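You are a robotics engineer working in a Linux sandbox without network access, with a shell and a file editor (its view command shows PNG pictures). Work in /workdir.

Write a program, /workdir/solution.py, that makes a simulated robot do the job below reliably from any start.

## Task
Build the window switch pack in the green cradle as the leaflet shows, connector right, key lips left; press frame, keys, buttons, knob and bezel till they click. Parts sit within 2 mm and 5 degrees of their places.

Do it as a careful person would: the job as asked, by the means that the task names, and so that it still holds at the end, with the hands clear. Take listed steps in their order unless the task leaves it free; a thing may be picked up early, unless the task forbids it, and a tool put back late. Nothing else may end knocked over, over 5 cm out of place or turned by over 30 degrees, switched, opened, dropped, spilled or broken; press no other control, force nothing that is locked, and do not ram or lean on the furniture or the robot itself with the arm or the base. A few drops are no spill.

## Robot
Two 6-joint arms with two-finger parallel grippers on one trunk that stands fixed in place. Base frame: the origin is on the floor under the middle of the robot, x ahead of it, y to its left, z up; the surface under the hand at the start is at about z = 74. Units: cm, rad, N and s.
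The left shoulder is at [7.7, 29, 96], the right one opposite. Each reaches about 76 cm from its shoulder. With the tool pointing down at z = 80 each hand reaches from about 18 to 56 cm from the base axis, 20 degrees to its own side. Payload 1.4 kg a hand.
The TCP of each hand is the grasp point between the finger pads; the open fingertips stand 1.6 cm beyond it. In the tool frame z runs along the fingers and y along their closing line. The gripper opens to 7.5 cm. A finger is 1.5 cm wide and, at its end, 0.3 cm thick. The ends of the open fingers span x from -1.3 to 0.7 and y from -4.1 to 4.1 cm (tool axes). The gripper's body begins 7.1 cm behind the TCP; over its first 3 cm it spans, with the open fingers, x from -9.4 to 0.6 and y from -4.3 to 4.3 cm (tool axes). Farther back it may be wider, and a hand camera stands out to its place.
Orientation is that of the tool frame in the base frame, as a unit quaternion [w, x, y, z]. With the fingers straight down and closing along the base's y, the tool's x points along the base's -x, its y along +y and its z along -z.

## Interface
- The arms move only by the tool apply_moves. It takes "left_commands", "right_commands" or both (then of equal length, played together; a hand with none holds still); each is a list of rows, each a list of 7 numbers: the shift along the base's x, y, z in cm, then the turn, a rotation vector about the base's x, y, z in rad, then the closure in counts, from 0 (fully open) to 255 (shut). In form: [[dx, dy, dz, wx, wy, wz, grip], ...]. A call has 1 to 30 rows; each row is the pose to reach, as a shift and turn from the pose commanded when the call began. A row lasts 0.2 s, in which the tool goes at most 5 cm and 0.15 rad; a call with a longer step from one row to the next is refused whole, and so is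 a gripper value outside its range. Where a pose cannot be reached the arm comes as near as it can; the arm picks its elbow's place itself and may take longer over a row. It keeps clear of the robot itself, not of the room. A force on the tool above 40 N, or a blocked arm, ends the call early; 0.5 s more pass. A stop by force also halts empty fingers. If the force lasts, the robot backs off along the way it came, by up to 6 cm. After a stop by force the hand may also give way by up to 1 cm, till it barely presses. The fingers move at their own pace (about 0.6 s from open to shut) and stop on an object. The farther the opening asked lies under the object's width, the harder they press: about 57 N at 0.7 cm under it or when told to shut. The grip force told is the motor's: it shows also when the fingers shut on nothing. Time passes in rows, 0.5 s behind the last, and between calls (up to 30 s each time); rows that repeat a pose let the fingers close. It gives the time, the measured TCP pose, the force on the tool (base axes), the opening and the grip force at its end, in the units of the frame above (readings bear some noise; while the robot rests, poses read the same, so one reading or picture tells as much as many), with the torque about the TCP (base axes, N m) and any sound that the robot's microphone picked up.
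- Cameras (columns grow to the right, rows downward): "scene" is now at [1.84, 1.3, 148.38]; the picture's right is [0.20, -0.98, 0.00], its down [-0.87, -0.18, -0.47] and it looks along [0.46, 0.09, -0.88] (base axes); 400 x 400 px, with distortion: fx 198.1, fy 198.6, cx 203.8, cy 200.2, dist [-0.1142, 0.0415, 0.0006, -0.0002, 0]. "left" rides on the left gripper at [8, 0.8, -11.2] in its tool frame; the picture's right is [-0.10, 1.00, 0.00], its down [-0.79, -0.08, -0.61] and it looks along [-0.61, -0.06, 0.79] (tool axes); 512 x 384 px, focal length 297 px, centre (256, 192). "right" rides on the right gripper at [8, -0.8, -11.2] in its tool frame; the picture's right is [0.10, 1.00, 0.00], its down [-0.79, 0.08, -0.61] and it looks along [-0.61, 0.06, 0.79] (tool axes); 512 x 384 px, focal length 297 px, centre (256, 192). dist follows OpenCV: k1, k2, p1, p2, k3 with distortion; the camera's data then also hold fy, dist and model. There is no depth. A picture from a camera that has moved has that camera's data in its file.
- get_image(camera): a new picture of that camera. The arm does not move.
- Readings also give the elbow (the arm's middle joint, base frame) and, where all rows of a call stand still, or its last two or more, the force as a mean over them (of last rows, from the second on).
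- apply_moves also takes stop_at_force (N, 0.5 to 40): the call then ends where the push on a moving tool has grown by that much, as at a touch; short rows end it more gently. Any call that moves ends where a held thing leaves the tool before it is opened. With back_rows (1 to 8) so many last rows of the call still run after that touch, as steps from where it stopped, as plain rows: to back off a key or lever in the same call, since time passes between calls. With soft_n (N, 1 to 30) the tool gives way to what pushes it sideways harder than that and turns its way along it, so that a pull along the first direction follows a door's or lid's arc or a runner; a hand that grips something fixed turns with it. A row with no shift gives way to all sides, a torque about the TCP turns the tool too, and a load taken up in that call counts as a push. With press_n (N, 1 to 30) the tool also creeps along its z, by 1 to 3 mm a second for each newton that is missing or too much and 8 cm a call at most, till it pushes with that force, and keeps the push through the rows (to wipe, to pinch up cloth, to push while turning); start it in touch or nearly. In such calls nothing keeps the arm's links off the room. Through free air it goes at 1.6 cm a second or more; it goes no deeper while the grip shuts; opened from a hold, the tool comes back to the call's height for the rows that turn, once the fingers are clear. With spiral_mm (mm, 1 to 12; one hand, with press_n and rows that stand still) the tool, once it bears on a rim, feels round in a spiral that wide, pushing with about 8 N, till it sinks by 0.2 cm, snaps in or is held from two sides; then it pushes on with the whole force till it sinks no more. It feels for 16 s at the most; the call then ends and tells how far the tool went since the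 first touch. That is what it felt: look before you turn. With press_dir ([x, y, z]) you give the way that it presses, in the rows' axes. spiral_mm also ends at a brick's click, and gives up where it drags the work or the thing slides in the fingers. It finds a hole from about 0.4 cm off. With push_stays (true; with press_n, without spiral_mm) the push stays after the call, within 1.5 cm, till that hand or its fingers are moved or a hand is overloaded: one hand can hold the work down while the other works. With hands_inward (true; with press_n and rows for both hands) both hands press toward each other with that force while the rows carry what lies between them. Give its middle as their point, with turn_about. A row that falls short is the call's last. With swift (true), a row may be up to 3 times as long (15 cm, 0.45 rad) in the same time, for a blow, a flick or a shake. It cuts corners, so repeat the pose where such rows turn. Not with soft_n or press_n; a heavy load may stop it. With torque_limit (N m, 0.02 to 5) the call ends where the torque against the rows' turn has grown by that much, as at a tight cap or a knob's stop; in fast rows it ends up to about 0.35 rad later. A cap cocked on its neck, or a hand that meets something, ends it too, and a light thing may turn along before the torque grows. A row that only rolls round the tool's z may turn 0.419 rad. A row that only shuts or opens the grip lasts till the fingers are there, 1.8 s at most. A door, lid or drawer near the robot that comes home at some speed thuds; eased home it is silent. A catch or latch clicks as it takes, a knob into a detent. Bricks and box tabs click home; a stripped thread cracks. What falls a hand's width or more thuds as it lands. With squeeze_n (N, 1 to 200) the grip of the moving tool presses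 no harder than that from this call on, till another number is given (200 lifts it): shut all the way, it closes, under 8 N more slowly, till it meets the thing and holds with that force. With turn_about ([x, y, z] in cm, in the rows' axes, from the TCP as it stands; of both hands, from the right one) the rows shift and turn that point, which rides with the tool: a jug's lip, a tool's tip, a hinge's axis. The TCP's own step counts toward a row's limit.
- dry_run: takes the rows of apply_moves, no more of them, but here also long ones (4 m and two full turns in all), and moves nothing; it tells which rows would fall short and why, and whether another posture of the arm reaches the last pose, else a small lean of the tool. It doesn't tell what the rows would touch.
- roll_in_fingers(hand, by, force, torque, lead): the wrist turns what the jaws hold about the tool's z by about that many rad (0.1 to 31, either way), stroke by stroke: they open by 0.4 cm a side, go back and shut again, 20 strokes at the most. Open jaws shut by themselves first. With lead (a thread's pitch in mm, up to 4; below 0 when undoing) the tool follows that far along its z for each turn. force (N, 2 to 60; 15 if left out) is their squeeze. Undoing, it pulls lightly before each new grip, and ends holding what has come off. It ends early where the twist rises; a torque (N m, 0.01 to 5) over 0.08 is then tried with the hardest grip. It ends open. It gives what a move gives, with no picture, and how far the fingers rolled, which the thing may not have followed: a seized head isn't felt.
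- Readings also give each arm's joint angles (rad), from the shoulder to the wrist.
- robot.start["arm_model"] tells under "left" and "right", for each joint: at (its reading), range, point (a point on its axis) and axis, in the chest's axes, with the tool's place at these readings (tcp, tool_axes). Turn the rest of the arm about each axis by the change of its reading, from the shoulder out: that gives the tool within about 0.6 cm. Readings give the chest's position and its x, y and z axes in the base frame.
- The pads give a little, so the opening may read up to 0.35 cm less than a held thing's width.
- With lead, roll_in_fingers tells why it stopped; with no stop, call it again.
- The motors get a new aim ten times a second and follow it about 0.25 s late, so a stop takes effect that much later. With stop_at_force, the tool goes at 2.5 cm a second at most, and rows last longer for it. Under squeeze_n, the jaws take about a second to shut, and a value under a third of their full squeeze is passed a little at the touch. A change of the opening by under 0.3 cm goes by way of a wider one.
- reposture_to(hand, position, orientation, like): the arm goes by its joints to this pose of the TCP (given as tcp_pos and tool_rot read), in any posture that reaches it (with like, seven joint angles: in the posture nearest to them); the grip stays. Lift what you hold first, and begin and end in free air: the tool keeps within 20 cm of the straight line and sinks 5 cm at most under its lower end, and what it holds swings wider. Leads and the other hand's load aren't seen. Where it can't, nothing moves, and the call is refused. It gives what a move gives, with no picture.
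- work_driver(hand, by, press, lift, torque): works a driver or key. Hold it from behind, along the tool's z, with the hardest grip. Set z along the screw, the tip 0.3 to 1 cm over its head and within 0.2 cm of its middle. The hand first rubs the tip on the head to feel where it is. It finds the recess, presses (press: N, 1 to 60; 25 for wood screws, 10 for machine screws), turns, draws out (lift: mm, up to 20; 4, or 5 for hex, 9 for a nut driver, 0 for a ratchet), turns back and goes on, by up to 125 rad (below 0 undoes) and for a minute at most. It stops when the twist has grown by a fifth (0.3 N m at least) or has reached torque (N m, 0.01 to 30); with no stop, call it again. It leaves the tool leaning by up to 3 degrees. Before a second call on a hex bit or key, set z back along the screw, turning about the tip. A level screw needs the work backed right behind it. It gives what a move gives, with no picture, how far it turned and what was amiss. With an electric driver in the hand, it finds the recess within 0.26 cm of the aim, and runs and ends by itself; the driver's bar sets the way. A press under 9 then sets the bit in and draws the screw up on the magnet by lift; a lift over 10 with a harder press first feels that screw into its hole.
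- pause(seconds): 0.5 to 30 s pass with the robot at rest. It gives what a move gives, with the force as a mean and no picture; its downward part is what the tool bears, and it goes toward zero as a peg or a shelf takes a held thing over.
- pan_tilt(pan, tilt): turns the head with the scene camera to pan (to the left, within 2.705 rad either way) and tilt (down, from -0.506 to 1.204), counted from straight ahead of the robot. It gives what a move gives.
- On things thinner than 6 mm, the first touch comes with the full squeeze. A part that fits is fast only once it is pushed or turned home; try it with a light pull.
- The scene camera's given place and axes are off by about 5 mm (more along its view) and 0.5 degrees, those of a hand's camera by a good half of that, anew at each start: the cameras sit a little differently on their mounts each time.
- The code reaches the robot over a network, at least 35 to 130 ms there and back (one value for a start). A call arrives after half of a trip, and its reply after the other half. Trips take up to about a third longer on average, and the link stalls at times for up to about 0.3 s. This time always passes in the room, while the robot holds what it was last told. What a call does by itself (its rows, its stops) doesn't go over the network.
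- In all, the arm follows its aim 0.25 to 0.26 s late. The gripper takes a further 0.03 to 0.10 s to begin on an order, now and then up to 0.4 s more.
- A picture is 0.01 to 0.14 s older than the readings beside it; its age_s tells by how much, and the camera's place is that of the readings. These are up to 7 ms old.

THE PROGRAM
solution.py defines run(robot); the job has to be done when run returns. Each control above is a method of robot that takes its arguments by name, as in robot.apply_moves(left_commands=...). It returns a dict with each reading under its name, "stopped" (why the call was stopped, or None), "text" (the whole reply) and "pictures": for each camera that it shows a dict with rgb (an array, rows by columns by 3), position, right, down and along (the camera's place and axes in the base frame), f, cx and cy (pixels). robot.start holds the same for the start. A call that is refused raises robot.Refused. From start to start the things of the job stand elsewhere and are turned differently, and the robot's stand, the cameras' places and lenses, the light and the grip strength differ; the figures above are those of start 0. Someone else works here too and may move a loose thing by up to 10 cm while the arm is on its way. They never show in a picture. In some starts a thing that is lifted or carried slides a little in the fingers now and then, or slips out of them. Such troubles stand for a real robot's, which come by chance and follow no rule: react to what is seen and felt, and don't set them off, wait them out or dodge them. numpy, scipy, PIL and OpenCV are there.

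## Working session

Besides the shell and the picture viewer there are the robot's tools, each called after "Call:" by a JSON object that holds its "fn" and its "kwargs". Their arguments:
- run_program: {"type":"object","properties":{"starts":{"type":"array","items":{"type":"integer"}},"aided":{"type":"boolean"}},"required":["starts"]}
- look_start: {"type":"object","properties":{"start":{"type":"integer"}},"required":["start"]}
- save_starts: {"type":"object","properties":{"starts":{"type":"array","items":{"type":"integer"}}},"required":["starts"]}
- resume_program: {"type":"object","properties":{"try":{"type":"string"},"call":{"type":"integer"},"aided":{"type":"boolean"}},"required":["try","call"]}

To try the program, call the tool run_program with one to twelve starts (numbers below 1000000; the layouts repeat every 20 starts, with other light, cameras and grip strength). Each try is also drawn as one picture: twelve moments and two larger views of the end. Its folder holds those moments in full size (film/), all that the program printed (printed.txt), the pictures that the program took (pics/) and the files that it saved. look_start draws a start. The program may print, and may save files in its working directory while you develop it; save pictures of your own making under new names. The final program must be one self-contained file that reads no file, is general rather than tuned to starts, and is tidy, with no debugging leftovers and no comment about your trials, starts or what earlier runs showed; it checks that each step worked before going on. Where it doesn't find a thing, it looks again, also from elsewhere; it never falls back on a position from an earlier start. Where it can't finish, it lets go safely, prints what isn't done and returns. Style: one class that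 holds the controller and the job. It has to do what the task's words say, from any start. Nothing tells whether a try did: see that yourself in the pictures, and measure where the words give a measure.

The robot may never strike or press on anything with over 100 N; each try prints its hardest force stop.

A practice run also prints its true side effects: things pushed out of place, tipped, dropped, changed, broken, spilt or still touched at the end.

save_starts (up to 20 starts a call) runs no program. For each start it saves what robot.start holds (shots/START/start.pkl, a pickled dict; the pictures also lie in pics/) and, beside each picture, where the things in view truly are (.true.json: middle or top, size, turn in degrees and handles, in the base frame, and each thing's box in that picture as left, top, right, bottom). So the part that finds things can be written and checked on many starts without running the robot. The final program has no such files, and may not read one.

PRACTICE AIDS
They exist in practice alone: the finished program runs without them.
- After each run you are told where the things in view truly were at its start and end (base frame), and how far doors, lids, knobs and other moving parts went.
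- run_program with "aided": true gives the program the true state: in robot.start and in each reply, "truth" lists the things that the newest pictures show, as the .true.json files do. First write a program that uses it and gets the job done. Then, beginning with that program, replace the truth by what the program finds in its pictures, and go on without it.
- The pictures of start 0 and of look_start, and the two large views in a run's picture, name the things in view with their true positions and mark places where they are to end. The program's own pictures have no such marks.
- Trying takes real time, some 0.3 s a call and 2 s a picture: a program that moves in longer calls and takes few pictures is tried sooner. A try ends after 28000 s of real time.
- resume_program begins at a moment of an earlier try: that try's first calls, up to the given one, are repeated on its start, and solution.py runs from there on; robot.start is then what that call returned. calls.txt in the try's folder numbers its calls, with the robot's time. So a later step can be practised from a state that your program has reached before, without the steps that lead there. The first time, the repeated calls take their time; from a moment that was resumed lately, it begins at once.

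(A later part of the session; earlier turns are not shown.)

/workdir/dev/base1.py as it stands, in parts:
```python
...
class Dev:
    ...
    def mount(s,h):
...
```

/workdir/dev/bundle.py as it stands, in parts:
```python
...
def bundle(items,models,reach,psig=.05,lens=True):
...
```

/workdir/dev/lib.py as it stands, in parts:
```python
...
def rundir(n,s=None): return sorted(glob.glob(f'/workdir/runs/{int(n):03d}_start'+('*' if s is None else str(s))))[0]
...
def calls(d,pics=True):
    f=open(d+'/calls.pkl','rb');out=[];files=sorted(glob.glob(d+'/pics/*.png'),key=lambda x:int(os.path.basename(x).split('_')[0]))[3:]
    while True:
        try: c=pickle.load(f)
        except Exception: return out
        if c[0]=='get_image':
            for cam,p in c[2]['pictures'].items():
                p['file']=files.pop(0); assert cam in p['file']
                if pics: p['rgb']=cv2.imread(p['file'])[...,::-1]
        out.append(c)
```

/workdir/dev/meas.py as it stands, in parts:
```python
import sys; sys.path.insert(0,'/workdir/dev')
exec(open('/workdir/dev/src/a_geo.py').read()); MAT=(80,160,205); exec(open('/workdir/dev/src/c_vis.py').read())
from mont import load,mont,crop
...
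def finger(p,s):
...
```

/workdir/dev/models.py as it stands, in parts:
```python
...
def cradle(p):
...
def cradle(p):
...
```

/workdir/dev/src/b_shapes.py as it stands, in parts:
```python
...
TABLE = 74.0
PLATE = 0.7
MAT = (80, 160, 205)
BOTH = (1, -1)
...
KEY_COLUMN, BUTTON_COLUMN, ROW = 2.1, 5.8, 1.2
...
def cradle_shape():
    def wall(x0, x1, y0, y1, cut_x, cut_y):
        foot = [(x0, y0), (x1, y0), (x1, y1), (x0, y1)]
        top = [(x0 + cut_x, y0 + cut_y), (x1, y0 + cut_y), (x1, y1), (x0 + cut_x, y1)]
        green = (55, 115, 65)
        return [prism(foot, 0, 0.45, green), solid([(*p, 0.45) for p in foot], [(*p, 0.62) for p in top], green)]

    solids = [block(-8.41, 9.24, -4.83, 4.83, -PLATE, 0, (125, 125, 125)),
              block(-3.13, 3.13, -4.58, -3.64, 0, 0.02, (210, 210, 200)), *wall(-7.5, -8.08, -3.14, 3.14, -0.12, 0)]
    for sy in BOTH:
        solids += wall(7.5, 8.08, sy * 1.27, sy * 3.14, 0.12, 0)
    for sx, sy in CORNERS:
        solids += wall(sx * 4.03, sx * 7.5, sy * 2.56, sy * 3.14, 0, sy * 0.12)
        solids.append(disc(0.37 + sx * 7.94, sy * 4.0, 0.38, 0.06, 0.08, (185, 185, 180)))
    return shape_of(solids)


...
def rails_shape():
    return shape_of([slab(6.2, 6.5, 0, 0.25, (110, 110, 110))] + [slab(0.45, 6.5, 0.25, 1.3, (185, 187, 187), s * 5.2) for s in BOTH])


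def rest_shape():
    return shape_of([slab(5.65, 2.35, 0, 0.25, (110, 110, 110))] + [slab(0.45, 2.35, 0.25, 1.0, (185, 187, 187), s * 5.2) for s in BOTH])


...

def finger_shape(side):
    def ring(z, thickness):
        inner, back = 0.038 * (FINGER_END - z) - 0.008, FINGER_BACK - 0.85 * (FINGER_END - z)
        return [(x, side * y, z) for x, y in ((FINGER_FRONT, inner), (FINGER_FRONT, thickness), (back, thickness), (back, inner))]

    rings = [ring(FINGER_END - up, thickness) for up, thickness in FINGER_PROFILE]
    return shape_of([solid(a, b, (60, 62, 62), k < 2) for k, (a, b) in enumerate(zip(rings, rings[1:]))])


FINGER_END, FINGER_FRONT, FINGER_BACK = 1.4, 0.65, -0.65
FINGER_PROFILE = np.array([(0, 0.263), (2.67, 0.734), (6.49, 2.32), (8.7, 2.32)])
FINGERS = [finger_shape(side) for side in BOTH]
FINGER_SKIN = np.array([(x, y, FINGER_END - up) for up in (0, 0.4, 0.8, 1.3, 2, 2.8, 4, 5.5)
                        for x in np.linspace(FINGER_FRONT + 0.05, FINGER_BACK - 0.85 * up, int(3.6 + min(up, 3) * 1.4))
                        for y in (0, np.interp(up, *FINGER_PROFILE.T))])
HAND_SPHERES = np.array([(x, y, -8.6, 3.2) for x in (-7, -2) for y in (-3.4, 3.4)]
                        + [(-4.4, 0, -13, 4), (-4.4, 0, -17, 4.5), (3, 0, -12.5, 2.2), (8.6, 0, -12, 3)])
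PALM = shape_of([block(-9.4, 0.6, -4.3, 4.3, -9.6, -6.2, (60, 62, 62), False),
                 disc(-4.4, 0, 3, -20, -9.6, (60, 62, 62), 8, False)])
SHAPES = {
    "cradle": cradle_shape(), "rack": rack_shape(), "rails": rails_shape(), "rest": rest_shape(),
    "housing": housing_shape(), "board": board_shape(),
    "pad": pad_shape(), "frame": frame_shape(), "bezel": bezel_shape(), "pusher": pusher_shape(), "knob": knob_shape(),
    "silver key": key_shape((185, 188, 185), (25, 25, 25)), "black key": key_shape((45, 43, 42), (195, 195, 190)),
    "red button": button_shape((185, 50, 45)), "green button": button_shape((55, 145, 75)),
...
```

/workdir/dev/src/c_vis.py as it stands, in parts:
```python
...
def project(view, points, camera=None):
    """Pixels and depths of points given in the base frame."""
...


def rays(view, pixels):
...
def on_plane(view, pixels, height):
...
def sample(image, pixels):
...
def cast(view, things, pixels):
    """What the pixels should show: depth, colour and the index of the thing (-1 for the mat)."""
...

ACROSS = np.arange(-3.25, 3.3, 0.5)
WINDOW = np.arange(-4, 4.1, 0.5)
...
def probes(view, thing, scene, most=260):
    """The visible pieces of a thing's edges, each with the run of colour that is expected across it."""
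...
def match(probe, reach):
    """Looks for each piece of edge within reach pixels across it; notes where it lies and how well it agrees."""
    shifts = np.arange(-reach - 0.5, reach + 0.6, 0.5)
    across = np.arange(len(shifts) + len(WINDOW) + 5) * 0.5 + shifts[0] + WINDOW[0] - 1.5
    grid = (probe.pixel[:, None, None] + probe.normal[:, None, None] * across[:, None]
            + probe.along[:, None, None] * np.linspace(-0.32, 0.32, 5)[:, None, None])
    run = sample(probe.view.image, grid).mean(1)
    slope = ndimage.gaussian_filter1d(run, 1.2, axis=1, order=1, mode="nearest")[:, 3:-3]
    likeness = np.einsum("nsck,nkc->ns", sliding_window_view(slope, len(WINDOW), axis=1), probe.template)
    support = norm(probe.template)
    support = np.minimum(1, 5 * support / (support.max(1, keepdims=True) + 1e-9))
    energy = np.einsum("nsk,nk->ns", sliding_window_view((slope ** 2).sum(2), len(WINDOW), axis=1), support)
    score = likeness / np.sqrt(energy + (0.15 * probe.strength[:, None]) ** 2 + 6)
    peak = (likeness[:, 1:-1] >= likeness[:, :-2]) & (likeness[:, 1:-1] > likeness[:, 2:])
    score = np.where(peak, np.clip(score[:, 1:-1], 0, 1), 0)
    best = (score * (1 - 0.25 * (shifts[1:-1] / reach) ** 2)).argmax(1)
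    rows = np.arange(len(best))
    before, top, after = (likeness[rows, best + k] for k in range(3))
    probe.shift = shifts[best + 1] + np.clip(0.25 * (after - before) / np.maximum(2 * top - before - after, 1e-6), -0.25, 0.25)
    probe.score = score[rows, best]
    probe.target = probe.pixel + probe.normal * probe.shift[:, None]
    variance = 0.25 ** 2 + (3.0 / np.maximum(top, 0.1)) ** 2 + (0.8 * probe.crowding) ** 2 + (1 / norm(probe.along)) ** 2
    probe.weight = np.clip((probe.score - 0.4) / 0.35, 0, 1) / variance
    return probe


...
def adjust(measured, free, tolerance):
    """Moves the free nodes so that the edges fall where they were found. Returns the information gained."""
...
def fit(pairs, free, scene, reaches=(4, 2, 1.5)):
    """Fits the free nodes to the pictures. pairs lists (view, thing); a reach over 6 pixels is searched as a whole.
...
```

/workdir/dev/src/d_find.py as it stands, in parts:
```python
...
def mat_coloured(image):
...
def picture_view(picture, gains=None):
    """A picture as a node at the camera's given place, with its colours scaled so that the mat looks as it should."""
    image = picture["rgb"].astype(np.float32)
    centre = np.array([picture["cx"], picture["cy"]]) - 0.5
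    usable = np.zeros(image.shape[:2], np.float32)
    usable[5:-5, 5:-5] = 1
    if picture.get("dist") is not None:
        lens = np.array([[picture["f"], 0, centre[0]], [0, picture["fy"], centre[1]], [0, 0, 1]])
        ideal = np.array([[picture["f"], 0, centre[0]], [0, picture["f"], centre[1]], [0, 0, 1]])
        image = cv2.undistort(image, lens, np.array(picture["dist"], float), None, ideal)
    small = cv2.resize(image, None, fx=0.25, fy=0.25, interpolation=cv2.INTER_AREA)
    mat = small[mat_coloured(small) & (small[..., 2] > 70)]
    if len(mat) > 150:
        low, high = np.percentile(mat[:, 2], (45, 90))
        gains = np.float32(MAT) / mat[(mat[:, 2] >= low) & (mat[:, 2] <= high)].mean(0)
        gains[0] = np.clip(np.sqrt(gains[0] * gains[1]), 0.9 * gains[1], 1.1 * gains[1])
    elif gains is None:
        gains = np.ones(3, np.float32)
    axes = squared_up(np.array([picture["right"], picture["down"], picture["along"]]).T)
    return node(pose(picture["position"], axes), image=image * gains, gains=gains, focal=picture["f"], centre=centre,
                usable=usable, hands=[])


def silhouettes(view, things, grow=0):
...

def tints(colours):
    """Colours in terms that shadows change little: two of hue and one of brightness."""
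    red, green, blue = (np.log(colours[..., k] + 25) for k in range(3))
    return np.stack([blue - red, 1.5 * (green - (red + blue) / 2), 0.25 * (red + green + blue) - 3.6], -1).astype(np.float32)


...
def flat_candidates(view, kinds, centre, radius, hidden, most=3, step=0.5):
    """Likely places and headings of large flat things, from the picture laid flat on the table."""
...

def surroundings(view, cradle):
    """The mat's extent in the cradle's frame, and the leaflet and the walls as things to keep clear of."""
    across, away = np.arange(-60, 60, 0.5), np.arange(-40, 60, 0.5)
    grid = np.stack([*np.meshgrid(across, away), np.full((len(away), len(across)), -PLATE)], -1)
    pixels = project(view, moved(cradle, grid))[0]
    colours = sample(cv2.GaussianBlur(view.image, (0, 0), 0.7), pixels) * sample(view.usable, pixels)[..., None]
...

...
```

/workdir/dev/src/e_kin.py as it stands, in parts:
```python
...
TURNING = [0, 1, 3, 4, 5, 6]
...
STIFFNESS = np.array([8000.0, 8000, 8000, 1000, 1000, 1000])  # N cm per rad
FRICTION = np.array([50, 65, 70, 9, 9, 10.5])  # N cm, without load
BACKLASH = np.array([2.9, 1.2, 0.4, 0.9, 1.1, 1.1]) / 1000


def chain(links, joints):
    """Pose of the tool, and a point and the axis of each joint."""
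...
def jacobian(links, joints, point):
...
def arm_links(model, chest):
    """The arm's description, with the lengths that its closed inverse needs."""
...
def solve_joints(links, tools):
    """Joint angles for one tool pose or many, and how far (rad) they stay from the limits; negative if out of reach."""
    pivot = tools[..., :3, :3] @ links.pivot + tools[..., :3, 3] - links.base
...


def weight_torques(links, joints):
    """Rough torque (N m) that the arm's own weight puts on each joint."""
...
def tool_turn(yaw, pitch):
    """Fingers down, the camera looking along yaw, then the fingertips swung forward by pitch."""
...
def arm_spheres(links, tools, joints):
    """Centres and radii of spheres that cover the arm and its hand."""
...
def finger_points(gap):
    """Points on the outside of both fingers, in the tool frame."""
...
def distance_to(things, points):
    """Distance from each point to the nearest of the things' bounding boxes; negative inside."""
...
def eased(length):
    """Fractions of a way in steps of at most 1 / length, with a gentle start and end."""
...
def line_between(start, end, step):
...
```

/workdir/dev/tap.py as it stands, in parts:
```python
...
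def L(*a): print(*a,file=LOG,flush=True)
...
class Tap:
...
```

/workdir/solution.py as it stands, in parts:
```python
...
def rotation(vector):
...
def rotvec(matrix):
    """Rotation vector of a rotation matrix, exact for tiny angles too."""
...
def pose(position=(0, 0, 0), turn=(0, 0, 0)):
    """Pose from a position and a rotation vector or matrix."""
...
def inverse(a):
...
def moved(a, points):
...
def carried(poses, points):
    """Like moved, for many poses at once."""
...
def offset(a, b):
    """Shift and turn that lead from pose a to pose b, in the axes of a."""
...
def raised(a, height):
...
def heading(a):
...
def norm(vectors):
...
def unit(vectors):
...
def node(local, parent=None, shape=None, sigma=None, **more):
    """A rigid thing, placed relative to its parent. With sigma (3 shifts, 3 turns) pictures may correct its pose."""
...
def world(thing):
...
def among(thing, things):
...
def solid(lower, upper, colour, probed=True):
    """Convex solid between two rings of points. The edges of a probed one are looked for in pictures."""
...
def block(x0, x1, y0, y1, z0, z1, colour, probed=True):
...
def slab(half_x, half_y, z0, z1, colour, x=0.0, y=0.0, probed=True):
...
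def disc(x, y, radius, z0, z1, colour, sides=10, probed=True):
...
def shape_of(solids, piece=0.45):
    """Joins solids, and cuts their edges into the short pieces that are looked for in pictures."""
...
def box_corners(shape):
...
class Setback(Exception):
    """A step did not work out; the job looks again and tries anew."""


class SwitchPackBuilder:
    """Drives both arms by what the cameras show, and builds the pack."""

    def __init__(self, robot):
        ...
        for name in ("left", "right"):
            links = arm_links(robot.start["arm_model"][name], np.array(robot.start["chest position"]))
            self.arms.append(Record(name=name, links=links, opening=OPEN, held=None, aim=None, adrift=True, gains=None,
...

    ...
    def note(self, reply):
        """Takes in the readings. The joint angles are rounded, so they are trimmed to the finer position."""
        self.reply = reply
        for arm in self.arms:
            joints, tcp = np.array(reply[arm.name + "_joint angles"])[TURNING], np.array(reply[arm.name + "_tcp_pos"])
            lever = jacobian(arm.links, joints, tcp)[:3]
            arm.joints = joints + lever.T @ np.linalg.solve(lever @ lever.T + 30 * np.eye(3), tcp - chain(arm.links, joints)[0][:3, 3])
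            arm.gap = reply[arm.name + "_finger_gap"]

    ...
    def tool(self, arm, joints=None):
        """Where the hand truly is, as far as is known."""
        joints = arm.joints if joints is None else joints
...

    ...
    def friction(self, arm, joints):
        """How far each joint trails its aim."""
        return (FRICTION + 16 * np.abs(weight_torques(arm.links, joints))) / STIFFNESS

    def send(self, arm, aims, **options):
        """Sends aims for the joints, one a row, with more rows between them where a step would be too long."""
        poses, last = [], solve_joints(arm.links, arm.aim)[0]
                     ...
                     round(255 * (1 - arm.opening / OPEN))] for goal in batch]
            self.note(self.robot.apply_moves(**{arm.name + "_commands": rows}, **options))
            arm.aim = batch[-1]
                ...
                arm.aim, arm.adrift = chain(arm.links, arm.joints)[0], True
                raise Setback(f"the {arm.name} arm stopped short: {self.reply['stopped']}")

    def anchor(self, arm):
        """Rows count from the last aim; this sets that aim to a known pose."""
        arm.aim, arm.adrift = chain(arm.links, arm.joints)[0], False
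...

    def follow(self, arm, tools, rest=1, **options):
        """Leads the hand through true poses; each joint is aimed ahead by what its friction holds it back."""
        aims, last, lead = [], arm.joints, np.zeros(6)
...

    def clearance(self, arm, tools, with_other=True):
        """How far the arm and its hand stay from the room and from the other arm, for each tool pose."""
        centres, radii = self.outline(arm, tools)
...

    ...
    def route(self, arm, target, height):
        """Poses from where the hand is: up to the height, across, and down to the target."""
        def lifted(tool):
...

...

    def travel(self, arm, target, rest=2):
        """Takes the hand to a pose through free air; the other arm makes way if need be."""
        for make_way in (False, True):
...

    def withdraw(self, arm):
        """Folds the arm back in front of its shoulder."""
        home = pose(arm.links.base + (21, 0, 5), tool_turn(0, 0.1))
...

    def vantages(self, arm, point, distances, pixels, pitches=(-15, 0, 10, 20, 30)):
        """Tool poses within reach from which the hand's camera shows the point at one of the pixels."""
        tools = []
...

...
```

```bash
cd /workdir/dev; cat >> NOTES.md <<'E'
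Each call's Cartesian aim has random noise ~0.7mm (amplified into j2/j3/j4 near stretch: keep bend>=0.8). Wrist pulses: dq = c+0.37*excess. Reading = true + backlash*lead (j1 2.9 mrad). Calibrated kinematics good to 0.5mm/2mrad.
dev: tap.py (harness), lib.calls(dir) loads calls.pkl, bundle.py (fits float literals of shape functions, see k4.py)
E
python3 - <<'E'
s=open('src/b_shapes.py').read()
a=s.index("def finger_shape");b=s.index("HAND_SPHERES")
s=s[:a]+'''def finger_shape(side):
    def ring(up, inner, outer):
        back = -FINGER_HALF - 0.85 * up
        return [(x, side * y, FINGER_END - up) for x, y in ((FINGER_HALF, inner), (FINGER_HALF, outer), (back, outer), (back, inner))]

    rings = [ring(*section) for section in FINGER_SECTIONS]
    return shape_of([solid(a, b, (60, 62, 62), k < 2) for k, (a, b) in enumerate(zip(rings, rings[1:]))])


FINGER_END, FINGER_HALF = 1.4, 0.65
FINGER_SECTIONS = np.array([(0, -0.01, 0.268), (2.63, 0.065, 0.753), (6.46, 0.314, 2.33), (8.7, 0.32, 2.33)])
FINGERS = [finger_shape(side) for side in BOTH]
FINGER_SKIN = np.array([(x, y, FINGER_END - up) for up in (0, 0.4, 0.8, 1.3, 2, 2.8, 4, 5.5)
                        for x in np.linspace(FINGER_HALF, -FINGER_HALF - 0.85 * up, int(3.6 + min(up, 3) * 1.4))
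                        for y in (0, np.interp(up, FINGER_SECTIONS[:, 0], FINGER_SECTIONS[:, 2]))])
'''+s[b:]
s=s.replace("disc(0.37 + sx * 7.94, sy * 4.0, 0.38, 0.06, 0.08,","disc(0.38 + sx * 7.85, sy * 4.02, 0.38, 0.08, 0.18,")
s=s.replace("slab(6.2, 6.5, 0, 0.25, (110, 110, 110))] + [slab(0.45, 6.5, 0.25, 1.3,","slab(6.2, 6.55, 0, 0.3, (110, 110, 110))] + [slab(0.4, 6.55, 0.3, 1.27,")
s=s.replace("slab(5.65, 2.35, 0, 0.25, (110, 110, 110))] + [slab(0.45, 2.35, 0.25, 1.0,","slab(5.7, 2.4, 0, 0.3, (110, 110, 110))] + [slab(0.5, 2.4, 0.3, 0.97,")
open('src/b_shapes.py','w').write(s)

s=open('src/c_vis.py').read()
s=s.replace("""    probe.score = score[rows, best]
""","""    probe.shift += GLARE * np.tanh(probe.jump.mean(1) / 40)
    probe.score = score[rows, best]
""").replace("""ACROSS = np.arange""","""GLARE = 0.1  # pixels by which a bright face looks larger than it is
ACROSS = np.arange""")
open('src/c_vis.py','w').write(s)

s=open('src/d_find.py').read()
a=s.index("def surroundings")
s=s[:a]+'''def surroundings(view, bench, hidden):
    """The mat's extent in the bench's frame, and the leaflet and the walls as things to keep clear of."""
    across, away = np.arange(-60, 60, 0.5), np.arange(-40, 64, 0.5)
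    grid = np.stack([*np.meshgrid(across, away), np.zeros((len(away), len(across)))], -1)
    pixels = project(view, moved(world(bench), grid))[0]
    colours = sample(cv2.GaussianBlur(view.image, (0, 0), 0.7) * (view.usable * ~hidden)[..., None], pixels)
    mat = ndimage.binary_opening(mat_coloured(colours) & (colours[..., 2] > 70), np.ones((3, 3)))
    labels = ndimage.label(ndimage.binary_dilation(mat, iterations=4))[0]
    mat &= labels == np.bincount(labels[mat]).argmax()
    low, high = np.percentile(grid[mat][:, :2], (0.3, 99.7), axis=0)
    walls = [block(high[0] + 1, high[0] + 30, -90, 90, -1, 90, MAT), block(-90, 90, high[1] + 6, high[1] + 30, -1, 90, MAT)]
    things = [node(np.eye(4), bench, shape_of([wall], 50)) for wall in walls]

    paper = (colours.min(-1) > 95) & (colours[..., 0] > 0.85 * colours[..., 2]) & (grid[..., 1] > 8)
    beyond = ndimage.uniform_filter1d(paper * 1.0, 30, axis=0, origin=-15)
    foot = paper & ~np.roll(paper, 1, 0) & np.roll(mat, 3, 0) & (beyond > 0.3)
    x, y = grid[foot & (grid[..., 1] < high[1] - 3)][:, :2].T
    lines = [(slope, level) for slope in np.arange(-0.3, 0.3, 0.015) for level in np.arange(40, 8, -0.25)]
    slope, level = max(lines, key=lambda line: np.exp(-((y - line[0] * x - line[1]) / 0.6) ** 2).sum())
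    rows, columns = np.searchsorted(away, level + slope * across) + np.arange(1, 5)[:, None], np.arange(len(across))
    strip = (paper[rows, columns].any(0) * 1.0 - mat[rows[-1], columns]) * (across > low[0]) * (across < high[0])
    middle = across[np.convolve(strip, np.ones(84), "same").argmax()]
    stand = pose((middle, level + slope * middle, 0), (0, 0, np.arctan(slope))) @ pose(turn=(-0.5, 0, 0))
    return np.array([low, high]), [node(stand, bench, SHAPES["leaflet"])] + things


def resting(kind, turn, middle):
    """Pose of a part that is turned so and lies on a surface, with its middle over the given point of it."""
    corners = box_corners(SHAPES[kind]) @ turn.T
    return pose(np.array(middle) - (*corners.mean(0)[:2], corners[:, 2].min()), turn)


def leeway(local, shift, turn, rise=0.012, lean=0.004):
    """Sigma, in a thing's own axes, for a thing that may shift and turn on the surface that it lies on."""
    upright = np.abs(local[2, :3]) > 0.7
    return np.r_[np.where(upright, rise, shift), np.where(upright, turn, lean)]


def surprises(view, scene):
    """For each pixel, how far its colour is from what the known things and the mat would show there."""
    rows, columns = view.image.shape[:2]
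    pixels = np.stack(np.meshgrid(np.arange(0.5, columns, 2), np.arange(0.5, rows, 2)), -1)
    depth, colour, _ = cast(view, scene, pixels.reshape(-1, 2))
    expected, seen = tints(colour.reshape(rows // 2, columns // 2, 3)), tints(cv2.pyrDown(view.image))
    misses = []
    for shift in itertools.product((-1, 0, 1), repeat=2):
        miss = seen - np.roll(expected, shift, (0, 1))
        miss[..., 2] -= np.clip(miss[..., 2], -0.35, 0.2)
        misses.append(norm(miss))
    depth = cv2.resize(depth.reshape(rows // 2, -1).astype(np.float32), (columns, rows), interpolation=cv2.INTER_NEAREST)
    return cv2.resize(np.min(misses, 0), (columns, rows)) * view.usable, depth


def colour_patches(view, surprise):
    """Unexplained patches of the picture in the colours of small parts: the kinds each may be, its pixel, its radius."""
    red, green, blue = cv2.split(cv2.GaussianBlur(view.image, (0, 0), 0.8))
    tones = [(["pusher"], (red > 1.5 * blue + 10) & (red > 1.15 * green) & (green > 1.22 * blue)),
             (["red button"], (red > 1.45 * green + 5) & (green < 1.22 * blue)),
             (["green button"], (green > 1.5 * red + 5) & (green > 1.2 * blue)),
             (["blue button"], (blue > 1.45 * green + 12) & (green < red + 0.45 * (blue - red))),
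             (["silver key", "black key", "knob"], (blue - red < 18 + 0.25 * red) & (red < 1.25 * blue + 5) & (green < 1.2 * blue + 5)
              | (np.maximum(np.maximum(red, green), blue) < 55))]
    patches = []
    for kinds, tone in tones:
        mask = cv2.morphologyEx((tone & (surprise > 0.17)).astype(np.uint8), cv2.MORPH_CLOSE, np.ones((3, 3)))
        thickness = cv2.GaussianBlur(cv2.distanceTransform(mask, cv2.DIST_L2, 3), (0, 0), 1)
        for _ in range(30):
            radius, pixel = cv2.minMaxLoc(thickness)[1::2]
            if radius < 1.6:
                break
            patches.append((kinds, np.array(pixel, float), radius))
            cv2.circle(thickness, pixel, int(1.9 * radius + 2), 0, -1)
    return patches


def colour_gain(view, surprise, thing, middle, slack=0):
    """How much better the thing explains the picture than the scene without it does (cm2), and its mean colour error.

    With slack, it is tried up to that many mm to each side of the sight line through middle; the best shift is given too.
    """
    camera = world(view)
    sight = middle - camera[:3, 3]
    right = unit(np.cross(camera[:3, 1], sight))
    lens = node(pose(camera[:3, 3], np.array([right, np.cross(unit(sight), right), unit(sight)]).T),
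                focal=10 * norm(sight), centre=np.zeros(2))
    half = int(5 * norm(thing.shape.high - thing.shape.low)) + 2
    line = np.arange(-half - slack, half + slack + 1.0)
    grid = np.stack(np.meshgrid(line, line), -1)
    pixels = project(view, camera[:3, 3] + rays(lens, grid))[0]
    seen, usable = tints(sample(view.image, pixels)), sample(view.usable, pixels)
    _, colour, owner = cast(lens, [thing], grid[slack:len(line) - slack, slack:len(line) - slack].reshape(-1, 2))
    inside = (owner == 0).reshape(2 * half + 1, -1).astype(np.float32)
    model = tints(colour).reshape(*inside.shape, 3)
    error = cv2.matchTemplate(np.dstack([-2 * seen, np.ones_like(usable), (seen ** 2).sum(2)]) * usable[..., None],
                              np.dstack([model, (model ** 2).sum(2), np.ones_like(inside)]) * inside[..., None], cv2.TM_CCORR)
    gain = cv2.matchTemplate(np.minimum(sample(surprise, pixels), 0.5) * np.float32(0.8), inside, cv2.TM_CCORR) - error
    row, column = np.unravel_index(gain.argmax(), gain.shape)
    way = rays(lens, np.array([column - slack, row - slack], float))
    return gain[row, column] / 100, error[row, column] / (inside.sum() + 1), way * sight[2] / way[2] - sight
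'''
s=s.replace('''def tints(colours):''','''def shadowed(view, centres, radii):
    """The pixels that spheres cover."""
    rows, columns = view.image.shape[:2]
    ways = unit(rays(view, np.stack(np.meshgrid(np.arange(1.5, columns, 4), np.arange(1.5, rows, 4)), -1)))
    sights = centres - world(view)[:3, 3]
    covered = (ways @ sights.T > np.sqrt(np.maximum(norm(sights) ** 2 - radii ** 2, 0))).any(2)
    return np.kron(covered, np.ones((4, 4), bool))


def tints(colours):''').replace("usable=usable, hands=[])","usable=usable)")
open('src/d_find.py','w').write(s)

s=open('src/e_kin.py').read()
s=s.replace("BACKLASH = np.array([2.9, 1.2, 0.4, 0.9, 1.1, 1.1]) / 1000\n","BACKLASH = np.array([2.9, 1.2, 0.4, 0.9, 1.1, 1.1]) / 1000\nFLEX = np.array([0, 0.5, 0, 7, 4, 0]) / 1000  # rad per N m, unseen by the motors\n")
open('src/e_kin.py','w').write(s)

s=open('src/b_shapes.py').read()
s+='''STANDS = ["rack", "rails", "rest"]
LONG = ["housing", "board", "pad", "frame", "bezel"]

# The leaflet's steps: the part, its place in the cradle, how far over that place it first meets something, how deep
# the fingers take it, and whether it clicks.
STEPS = [Record(kind=kind, seat=pose((x, y, PLATE + z)), entry=entry, bite=bite, clicks=clicks) for kind, x, y, z, entry, bite, clicks in [
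    ("housing", 0, 0, 0, 0.62, 0.7, False),
    ("board", 0, 0, 0.42, 1.33, 0.55, False),
    ("pad", 0, 0, 0.58, 1.17, 0.6, False),
    ("frame", 0, 0, 0.79, 0.96, 0.6, True),
    *[("pusher", sx * KEY_COLUMN, sy * ROW, 1.0, 1.06, 0.7, False) for sx in (-1, 1) for sy in BOTH],
    *[("silver key", -KEY_COLUMN, sy * ROW, 1.55, 0.55, 0.75, True) for sy in BOTH],
    *[("black key", KEY_COLUMN, sy * ROW, 1.55, 0.55, 0.75, True) for sy in BOTH],
    ("red button", -BUTTON_COLUMN, -ROW, 1.66, 0.56, 0.8, True),
    ("knob", -BUTTON_COLUMN, ROW, 1.66, 0.56, 0.85, True),
    ("green button", BUTTON_COLUMN, -ROW, 1.66, 0.56, 0.8, True),
    ("blue button", BUTTON_COLUMN, ROW, 1.66, 0.56, 0.8, True),
    ("bezel", 0, 0, 0.65, 1.6, 0.9, True),
]]

# The faces that a small part may lie on, as turns from upright, each with the angle (degrees) after which it looks the same.
ON_SIDE, ON_END, ON_TOP = rotation((np.pi / 2, 0, 0)), rotation((0, np.pi / 2, 0)), rotation((np.pi, 0, 0))
LIES = {
    "pusher": [(np.eye(3), 90), (ON_END, 180)],
    "knob": [(np.eye(3), 15), (ON_END, 360), (ON_TOP, 15)],
    "button": [(np.eye(3), 90), (ON_END, 360), (ON_TOP, 90)],
    "key": [(turn, 360) for turn in (np.eye(3), ON_SIDE, ON_SIDE.T, ON_END, ON_END.T, ON_TOP)],
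}
'''
open('src/b_shapes.py','w').write(s)
E
cat > src/f_move.py <<'E'


# --------------------------------------------------------------------------------------------------------- the job

OPEN = 7.5
NARROW = 0.6
CRUISE = TABLE + 5.5


class Setback(Exception):
    """A step did not work out; the job looks again and tries anew."""


class SwitchPackBuilder:
    """Drives both arms by what the cameras show, and builds the pack."""

    def __init__(self, robot):
        self.robot = robot
        self.arms = []
        for name in ("left", "right"):
            links = arm_links(robot.start["arm_model"][name], np.round(robot.start["chest position"]))
            self.arms.append(Record(name=name, links=links, opening=OPEN, held=None, adrift=True, gains=None,
                                    zero=np.zeros(6), lead=np.zeros(6), trim=np.eye(4), drag=np.zeros((2, 6)), views=[]))
        self.note(robot.start)
        for arm in self.arms:
            arm.aim = chain(arm.links, arm.joints)[0]
            arm.mount = node(inverse(arm.aim) @ picture_view(robot.start["pictures"][arm.name]).local,
                             sigma=[0.2, 0.2, 0.4, 0.003, 0.003, 0.003])
        self.bench = self.cradle = self.mat = self.doubt = None
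        self.room = [node(np.eye(4), shape=SHAPES["chest"])]
        self.things, self.sightings = [], []
        self.random = np.random.default_rng(0)

    # ------------------------------------------------------------------------------------------------------ moving

    def other(self, arm):
        return self.arms[arm is self.arms[0]]

    def note(self, reply):
        """Takes in the readings. The joint angles are rounded, so they are trimmed to the finer position."""
        self.reply = reply
        for arm in self.arms:
            joints, tcp = np.array(reply[arm.name + "_joint angles"])[TURNING], np.array(reply[arm.name + "_tcp_pos"])
            lever = jacobian(arm.links, joints, tcp)[:3]
            miss = tcp - chain(arm.links, joints)[0][:3, 3]
            arm.joints = joints + lever.T @ np.linalg.solve(lever @ lever.T + 100 * np.eye(3), miss)
            arm.gap = reply[arm.name + "_finger_gap"]

    def tool(self, arm):
        """Where the hand truly is, as far as is known."""
        joints = arm.joints + arm.zero + FLEX * weight_torques(arm.links, arm.joints) - BACKLASH * arm.lead
        return chain(arm.links, joints)[0] @ arm.trim

    def readings_for(self, arm, tool):
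        joints = solve_joints(arm.links, tool @ inverse(arm.trim))[0] - arm.zero
        return joints - FLEX * weight_torques(arm.links, joints)

    def reach(self, arm, tools):
        """Joint angles for true tool poses, how far they stay from their limits, and the elbow's bend."""
        joints, slack = solve_joints(arm.links, tools)
        joints = joints - arm.zero
        limits = np.minimum(joints - arm.links.limits[:, 0], arm.links.limits[:, 1] - joints).min(-1)
        return joints, np.where(slack > -0.1, limits, -1), joints[..., 2] - arm.links.crook

    def friction(self, arm, joints):
        """How far each joint trails its aim."""
        return (FRICTION + 15 * np.abs(weight_torques(arm.links, joints))) / STIFFNESS

    def send(self, arm, aims, **options):
        """Sends aims for the joints, one a row, with more rows between them where a step would be too long."""
        poses, last = [], solve_joints(arm.links, arm.aim)[0]
        lowest = np.maximum(arm.links.limits[:, 0] + 0.01, np.where(np.arange(6) == 2, arm.links.crook + 0.15, -9))
        for aim in np.clip(aims, lowest, arm.links.limits[:, 1] - 0.01):
            step = offset(chain(arm.links, last)[0], chain(arm.links, aim)[0])
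            count = int(max(norm(step[:3]) / 4.7, norm(step[3:]) / 0.143)) + 1
            poses += [chain(arm.links, last + (aim - last) * (k + 1) / count)[0] for k in range(count)]
            last = aim
        for batch in np.array_split(poses, (len(poses) + 29) // 30):
            rows = [[*map(float, goal[:3, 3] - arm.aim[:3, 3]), *map(float, rotvec(goal[:3, :3] @ arm.aim[:3, :3].T)),
                     round(255 * (1 - arm.opening / OPEN))] for goal in batch]
            self.note(self.robot.apply_moves(**{arm.name + "_commands": rows}, **options))
            arm.aim = batch[-1]
            if self.reply["stopped"] or any("out of reach" in key for key in self.reply):
                arm.aim, arm.adrift = chain(arm.links, arm.joints)[0], True
                raise Setback(f"the {arm.name} arm stopped short: {self.reply['stopped']}")

    def anchor(self, arm):
        """Rows count from the last aim; this sets that aim to a known pose."""
        arm.aim, arm.adrift = chain(arm.links, arm.joints)[0], False
        turn = rotvec(arm.aim[:3, :3])
        quaternion = [np.cos(norm(turn) / 2), *unit(turn) * np.sin(norm(turn) / 2)]
        self.note(self.robot.reposture_to(hand=arm.name, position=arm.aim[:3, 3].tolist(), orientation=[*map(float, quaternion)],
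                                          like=self.reply[arm.name + "_joint angles"]))

    def follow(self, arm, tools, rest=1, **options):
        """Leads the hand through true poses; each joint is aimed ahead by what its friction holds it back."""
        aims, last, lead = [], arm.joints - BACKLASH * arm.lead, arm.lead
        for tool in tools:
            joints = self.readings_for(arm, tool)
            lead = np.clip(lead + (joints - last) / 0.002, -1, 1)
            aims.append(joints + lead * (BACKLASH + self.friction(arm, joints) + np.where(lead > 0, *arm.drag)))
            last = joints
        self.send(arm, aims + aims[-1:] * rest, **options)
        arm.lead = lead
        return last + BACKLASH * lead - arm.joints

    def glide(self, arm, target, step=0.45):
        """A slow straight move through free air. What it falls short by tunes the next ones."""
        start = arm.joints
        short = self.follow(arm, line_between(self.tool(arm), target, step))
        change = 0.15 * np.clip(short * arm.lead, -0.01, 0.01) * (np.abs(arm.joints - start) > 0.012)
        arm.drag += [change * (arm.lead > 0), change * (arm.lead < 0)]

    def nudge(self, arm, steps):
        """Turns single joints by a few mrad with a short pulse, while friction holds the others."""
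        way, friction = np.sign(steps), self.friction(arm, arm.joints)
        lead = np.where(way != 0, 0.8 * way, np.clip(arm.lead, -0.8, 0.8))
        steps = steps + BACKLASH * (lead - arm.lead)
        hold = arm.joints + lead * friction * (0.6, 0, 0, 0.25, 0.6, 0.6)
        pulse = arm.joints + way * (friction + (np.abs(steps) - (0.0008, 0, 0, 0.0027, 0.0005, 0.0003)) / 0.42)
        self.send(arm, [hold, np.where(way != 0, pulse, hold), hold + steps])
        arm.lead = lead

    def settle(self, arm, target, point, measure, tries=8):
        """Nudges the light joints until the hand is at the target; returns what is left, as a share of what is allowed.

        measure turns the shift of the point (tool frame) and the turn of the hand into such shares.
        """
        scatter, light = np.array([1.5, 0, 0, 2.5, 1.7, 1.7]) / 1000, [0, 3, 4, 5]
        choices = [list(some) for count in range(1, 5) for some in itertools.combinations(light, count)]
        for left in range(tries, -1, -1):
            tool = self.tool(arm)
            miss = measure @ np.r_[moved(target, point) - moved(tool, point), rotvec(target[:3, :3] @ tool[:3, :3].T)]
            if norm(miss) < 1 or not left:
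                break
            lever = measure @ jacobian(arm.links, arm.joints, moved(tool, point))
            best, steps = 0.95 * miss @ miss, np.zeros(6)
            for some in choices:
                part = lever[:, some]
                turns = np.clip(np.linalg.solve(part.T @ part + 600 * np.eye(len(some)), part.T @ miss), -0.018, 0.018)
                cost = norm(miss - part @ turns) ** 2 + 0.15 * ((part * scatter[some]) ** 2).sum() + 600 * turns @ turns
                if cost < best:
                    best, steps = cost, np.eye(6)[:, some] @ turns
            if not steps.any():
                break
            self.nudge(arm, steps)
        return norm(miss)

    def clearance(self, arm, tools, with_other=True):
        """How far the arm and its hand stay from the room and from the other arm, for each tool pose."""
        centres, radii = self.outline(arm, tools)
        gap = distance_to(self.room, centres) - radii
        if with_other:
            others, other_radii = self.outline(self.other(arm), self.tool(self.other(arm)))
            gap = np.minimum(gap, (norm(centres[..., None, :] - others) - other_radii).min(-1) - radii - 1.5)
        return gap.min(-1)

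    def outline(self, arm, tools):
        centres, radii = arm_spheres(arm.links, tools, solve_joints(arm.links, tools)[0])
        half = max(arm.opening, arm.gap) / 2
        fingers = np.array([(x, side * half, z) for side in BOTH for x, z in ((-0.3, 0.6), (-1.4, -1.8), (-2.6, -4.4))])
        return np.concatenate([centres, carried(tools, fingers)], -2), np.r_[radii, [0.9, 1.8, 2.6] * 2]

    def route(self, arm, target, height):
        """Poses from where the hand is: up to the height, across, and down to the target."""
        points = finger_points(max(arm.opening, arm.gap))
        if arm.held:
            points = np.vstack([points, moved(arm.held.local, box_corners(arm.held.shape))])

        def lifted(tool):
            return raised(tool, max(0, height - moved(tool, points)[:, 2].min()))

        start = self.tool(arm)
        first, last = lifted(start), lifted(target)
        ends = solve_joints(arm.links, np.array([first, last]))[0]
        turns = [chain(arm.links, ends[0] + (ends[1] - ends[0]) * part)[0] for part in np.linspace(0, 1, 6)]
        length = max(norm(last[:3, 3] - first[:3, 3]) / 4.2, sum(norm(offset(a, b)[3:]) for a, b in zip(turns, turns[1:])) / 0.125)
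        across = []
        for part in eased(length):
            swung = chain(arm.links, ends[0] + (ends[1] - ends[0]) * part)[0]
            straight = lifted(pose(first[:3, 3] + (last[:3, 3] - first[:3, 3]) * part, swung[:3, :3]))
            across.append(straight if solve_joints(arm.links, straight)[1] > 0.05 else lifted(swung))
        up = list(line_between(start, first, 2.5)) if first[2, 3] > start[2, 3] + 0.3 else []
        down = list(line_between(last, target, 1.5)) if last[2, 3] > target[2, 3] else []
        return up, across, down

    def travel(self, arm, target, insist=False):
        """Takes the hand to a pose through free air; the other arm makes way if need be."""
        if arm.adrift:
            start = self.tool(arm)
            if start[2, 3] < CRUISE + 1:
                self.follow(arm, line_between(start, raised(start, CRUISE + 2 - start[2, 3]), 1.5))
            self.anchor(arm)
        for last_try in (insist, True):
            routes = [self.route(arm, target, CRUISE + extra) for extra in (0, 6, 14)]
            gaps = [min(self.clearance(arm, np.array(across + down)).min(), 1) for _, across, down in routes]
            best = np.argmax(np.array(gaps) - (0, 0.2, 0.4))
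            if last_try or gaps[best] > min(self.clearance(arm, np.array(sum(routes[best][1:], [])), False).min(), 1) - 0.5:
                break
            self.withdraw(self.other(arm))
        self.follow(arm, sum(routes[best], []), 2)

    def withdraw(self, arm):
        """Folds the arm back in front of its shoulder."""
        self.travel(arm, pose(arm.links.base + (21, 0, 5), tool_turn(0, 0.1)), insist=True)

    def vantages(self, arm, point, distances, pixels, pitches):
        """Tool poses within reach from which the hand's camera shows the point at one of the pixels."""
        sights = np.array([moved(arm.mount.local, unit(np.array([column - 256, row - 192, 297.0])) * distance)
                           for distance, (column, row) in itertools.product(distances, pixels)])
        turns = [tool_turn(*angles) for angles in itertools.product(np.radians(np.arange(-150, 151, 15)), np.radians(pitches))]
        tools = np.array([pose(point - turn @ sight, turn) for turn in turns for sight in sights])
        _, slack, bend = self.reach(arm, tools)
        tools = tools[(slack > 0.1) & (bend > 0.45) & (tools[:, 2, 3] > CRUISE + 1.5)]
        return tools[self.clearance(arm, tools, False) > 2] if len(tools) else tools
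E
cat > src/g_see.py <<'E'

    # ------------------------------------------------------------------------------------------------------ seeing

    def find_bench(self):
        """Finds the cradle, the mat and the leaflet with the scene camera, which turns if they are not in view."""
        for arm in self.arms:
            self.withdraw(arm)
        pan, tilt = self.robot.start["head pan, tilt"]
        for turn in (0, 0.6, -0.6):
            if turn:
                self.note(self.robot.pan_tilt(pan=pan + turn, tilt=tilt))
            view = picture_view(self.robot.get_image(camera="scene")["pictures"]["scene"])
            hidden = np.any([shadowed(view, *self.outline(arm, self.tool(arm))) for arm in self.arms], 0)
            mat = mat_coloured(cv2.GaussianBlur(view.image, (0, 0), 1)) & (view.image[..., 2] > 90)
            if mat.sum() < 1000:
                continue
            middle = np.median(on_plane(view, np.argwhere(mat)[:, ::-1], TABLE), 0)
            for place in flat_candidates(view, ["cradle"], middle, 40, hidden & ~mat, 1)["cradle"]:
                facing_away = place[:2, 1] @ place[:2, 3] < 0
                self.bench = node(pose((*place[:2, 3], TABLE), (0, 0, heading(place) + np.pi * facing_away)))
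                self.cradle = node(pose((0, 0, PLATE)), self.bench, SHAPES["cradle"], kind="cradle", step=None)
                self.mat, bounds = surroundings(view, self.bench, hidden & ~mat)
                self.things, self.room = [self.cradle], self.room[:1] + bounds
                return self.calibrate()
        raise Setback("the cradle is not in view")

    def calibration_slopes(self, arm, joints):
        """How the hand's pose on the bench changes with both arms' zero errors and with the bench's place."""
        tool, slopes = chain(arm.links, joints)[0], np.zeros((6, 15))
        first = 6 * (arm is self.arms[1])
        slopes[:, first:first + 6] = jacobian(arm.links, joints, tool[:3, 3])
        slopes[:2, 12:14] = -np.eye(2)
        slopes[:, 14] = -np.r_[np.cross((0, 0, 1), tool[:3, 3] - self.bench.local[:3, 3]), 0, 0, 1]
        return tool, np.kron(np.eye(2), tool[:3, :3].T) @ slopes

    def calibrate(self):
        """Fits the joints' zero errors and the bench's place to the hand poses that the pictures have shown."""
        stiffness = np.array([0.01, 0.015, 0.02, 0.04, 0.04, 0.04] * 2 + [1, 1, 0.03]) ** -2
        for _ in range(3 if len(self.sightings) < 12 else 1):
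            drift = offset(self.bench.prior, self.bench.local)
            state = np.r_[self.arms[0].zero, self.arms[1].zero, self.bench.local[:2, 3] - self.bench.prior[:2, 3], drift[5]]
            information, pull = np.diag(stiffness), -stiffness * state
            for arm, joints, seen, certainty in self.sightings[:12] + self.sightings[12:][-50:]:
                tool, slopes = self.calibration_slopes(arm, joints + arm.zero)
                miss = offset(tool, self.bench.local @ seen)
                if len(self.sightings) >= 12:
                    certainty = certainty / (1 + miss @ certainty @ miss / 20)
                information += slopes.T @ certainty @ slopes
                pull += slopes.T @ certainty @ miss
            self.doubt = np.linalg.inv(information)
            step = self.doubt @ pull
            for arm, change in zip(self.arms, (step[:6], step[6:12])):
                arm.zero = arm.zero + change
            self.bench.local = pose((*step[12:14], 0)) @ self.bench.local @ pose(turn=(0, 0, step[14]))

    def hand_nodes(self, arm):
        """The hand as a node that pictures may correct, with its fingers, its palm and what it holds."""
        arm.trim = np.eye(4)
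        slopes = self.calibration_slopes(arm, arm.joints)[1]
        arm.hand = node(self.tool(arm), sigma=np.sqrt(np.diag(slopes @ self.doubt @ slopes.T) + HAND_SIGMA ** 2))
        gap = arm.gap if arm.held else arm.opening
        arm.fingers = [node(pose((0, side * gap / 2, 0)), arm.hand, shape) for side, shape in zip(BOTH, FINGERS)]
        if arm.held:
            arm.held.parent = arm.hand
        return arm.fingers + [node(np.eye(4), arm.hand, PALM)]

    def picture(self, arm):
        view = picture_view(self.robot.get_image(camera=arm.name)["pictures"][arm.name], arm.gains)
        arm.gains = view.gains
        view.usable[288:] = 0
        if len(arm.views) < 4 and not arm.held:
            self.fit_mount(arm, view)
        view.parent, view.local = arm.hand, arm.mount.local
        centres, radii = arm_spheres(self.other(arm).links, self.tool(self.other(arm)), self.other(arm).joints)
        view.usable = view.usable * ~shadowed(view, centres, radii) * ~silhouettes(view, arm.fingers + self.other(arm).fingers, 2)
        return view

    def fit_mount(self, arm, view):
        """Finds how the camera sits on the hand, from the fingers in its first pictures."""
        fingers = [node(finger.local, shape=finger.shape) for finger in arm.fingers]
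        arm.views.append((Record(**{**vars(view), "local": np.eye(4), "parent": arm.mount}), fingers))
        fit([(arm.views[-1][0], finger) for finger in fingers], [arm.mount], fingers, (14, 5, 3) if len(arm.views) == 1 else (3,))
        for reach in (2, 1.5):
            found = [probes(old, finger, pair) for old, pair in arm.views for finger in pair]
            adjust([match(probe, reach) for probe in found if probe], [arm.mount], 0.3 + 0.4 * reach)

    def look(self, arms, focus=()):
        """Takes a picture with each arm's camera and corrects the hands and the things in view by them.

        Each thing that was compared gets, as its share, how much of its outline was found.
        """
        scene = self.things + [part for arm in self.arms for part in self.hand_nodes(arm)]
        views = [self.picture(arm) for arm in arms]
        pairs = [(view, thing) for view in views for thing in self.landmarks(view, focus)]
        free = [arm.hand for arm in arms]
        free += [thing for thing in self.things if thing.sigma is not None and any(thing is pair[1] for pair in pairs)]
        for item in free:
            item.prior = item.local
        vague = max(300 * (norm(arm.hand.sigma[:3]) / 25 + norm(arm.hand.sigma[3:])) for arm in arms)
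        if vague > 5:
            large = [pair for pair in pairs if norm(pair[1].shape.high) > 4]
            fit(large, free, scene, (min(2.5 * vague, 60), 12, 5) if vague > 10 else (2.5 * vague, 5))
        roaming = [thing for thing in free[len(arms):] if max(thing.sigma[:3]) > 0.12]
        fit([pair for pair in pairs if among(pair[1], roaming)], roaming, scene, (12, 4))
        result = fit(pairs, free, scene, (3, 1.5, 1.5))
        for thing in self.things:
            mine = [k for k, pair in enumerate(pairs) if pair[1] is thing]
            thing.count = result.count[mine].sum()
            thing.share = result.share[mine] @ result.count[mine] / max(thing.count, 1)
        self.learn(arms, free, result.information)
        for view in views:
            view.scene = scene
        return views

    def landmarks(self, view, focus):
        """The things that a picture shows best, and those of special interest."""
        sizes = []
        for thing in self.things:
            pixels, depth = project(view, moved(world(thing), thing.shape.mids[::3]))
            visible = sample(view.usable, pixels) * (depth > 2) * (depth < 45)
            sizes.append(visible.sum() / max(depth.mean(), 10) ** 2 + among(thing, focus))
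        return [self.things[k] for k in np.argsort(sizes)[::-1][:9] if sizes[k] > 0.008]

    def learn(self, arms, free, information):
        """Keeps what a fit has shown: how sure the things' places are now, and where the hands truly were."""
        prior = np.concatenate([np.square(item.sigma) for item in free]) ** -1
        doubt = np.linalg.inv(information + np.diag(prior))
        for item, sigma in list(zip(free, np.sqrt(np.diag(doubt)).reshape(-1, 6)))[len(arms):]:
            if item.share > 0.5:
                item.sigma = np.minimum(item.sigma, np.maximum(sigma, [0.03] * 3 + [0.03 / norm(item.shape.high)] * 3))
            else:
                item.local = item.prior
        seen = [inverse(self.bench.local) @ arm.hand.local for arm in self.arms]
        for k, arm in enumerate(arms):
            own = slice(6 * k, 6 * k + 6)
            gained = np.linalg.inv(doubt[own, own]) - np.diag(prior[own])
            certainty = gained @ np.linalg.inv(np.eye(6) + np.diag(HAND_SIGMA ** 2) @ gained)
            joints = arm.joints + FLEX * weight_torques(arm.links, arm.joints) - BACKLASH * arm.lead
            if all(old[0] is not arm or np.abs(old[1] - joints).max() > 0.08 for old in self.sightings[-6:]):
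                self.sightings.append((arm, joints, seen[arm is self.arms[1]], certainty))
        self.calibrate()
        for arm, local in zip(self.arms, seen):
            arm.hand.local = self.bench.local @ local
            if among(arm, arms):
                arm.trim = inverse(self.tool(arm)) @ arm.hand.local

    def missing(self):
        kinds = STANDS + [step.kind for step in STEPS]
        for thing in self.things:
            if thing.kind in kinds:
                kinds.remove(thing.kind)
        return kinds

    def take_stock(self, view):
        """Forgets the loose parts that the picture does not show where they were, and looks for those not known."""
        gone = [thing for thing in self.things if self.is_loose(thing) and thing.count >= 14 and thing.share < 0.4]
        self.things = [thing for thing in self.things if not among(thing, gone)]
        view.scene = [thing for thing in view.scene if not among(thing, gone)]
        if self.missing():
            self.spot_large(view)
            self.spot_small(view)

    def is_loose(self, thing):
        return thing.step is None and thing.parent is self.bench and thing.kind not in STANDS + ["cradle"]

    def new_thing(self, kind, place, sigma=None):
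        return node(inverse(self.bench.local) @ place, self.bench, SHAPES[kind], sigma, kind=kind, step=None, share=0, count=0)

    def refine(self, view, thing, reaches):
        result = fit([(view, thing)], [thing], view.scene, reaches)
        thing.share, thing.count = result.share[0], result.count[0]
        return thing

    def spot_large(self, view):
        kinds = [kind for kind in LONG + STANDS if kind in self.missing()]
        if not kinds:
            return
        middle = on_plane(view, np.array([256.0, 130]), TABLE)
        hidden = silhouettes(view, [thing for thing in self.things if thing.kind not in STANDS[1:] + ["cradle"]])
        found = []
        for kind, places in flat_candidates(view, kinds, middle, 26, hidden, 2).items():
            for place in places:
                turns = [rotation((0, 0, heading(place) + extra)) for extra in (0, np.pi)]
                rise, lean = (0.012, 0.002) if kind in STANDS else (0.7, 0.06)
                height = TABLE + (0.9 if kind in ("board", "pad", "frame") else 0)
                thing = self.new_thing(kind, pose((*place[:2, 3], height), turns[0]), leeway(place, 1, 0.1, rise, lean))
                self.refine(view, thing, (12, 5, 4, 3, 1.5))
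                if thing.share > 0.4:
                    found.append(self.refine(view, self.right_way_round(view, thing), (3, 1.5)))
        for thing in sorted(found, key=lambda thing: -thing.share):
            taken = any(norm(world(old)[:2, 3] - world(thing)[:2, 3]) < 2.5 and (old.kind in LONG + ["rack"]) == (thing.kind in LONG + ["rack"])
                        for old in self.things if old.kind in LONG + STANDS)
            if thing.share > 0.68 and thing.count > 45 and thing.kind in self.missing() and not taken:
                thing.sigma = np.minimum(thing.sigma, leeway(thing.local, 0.2, 0.02, 0.2, 0.03))
                self.things.append(thing)
                view.scene.append(thing)

    def right_way_round(self, view, thing):
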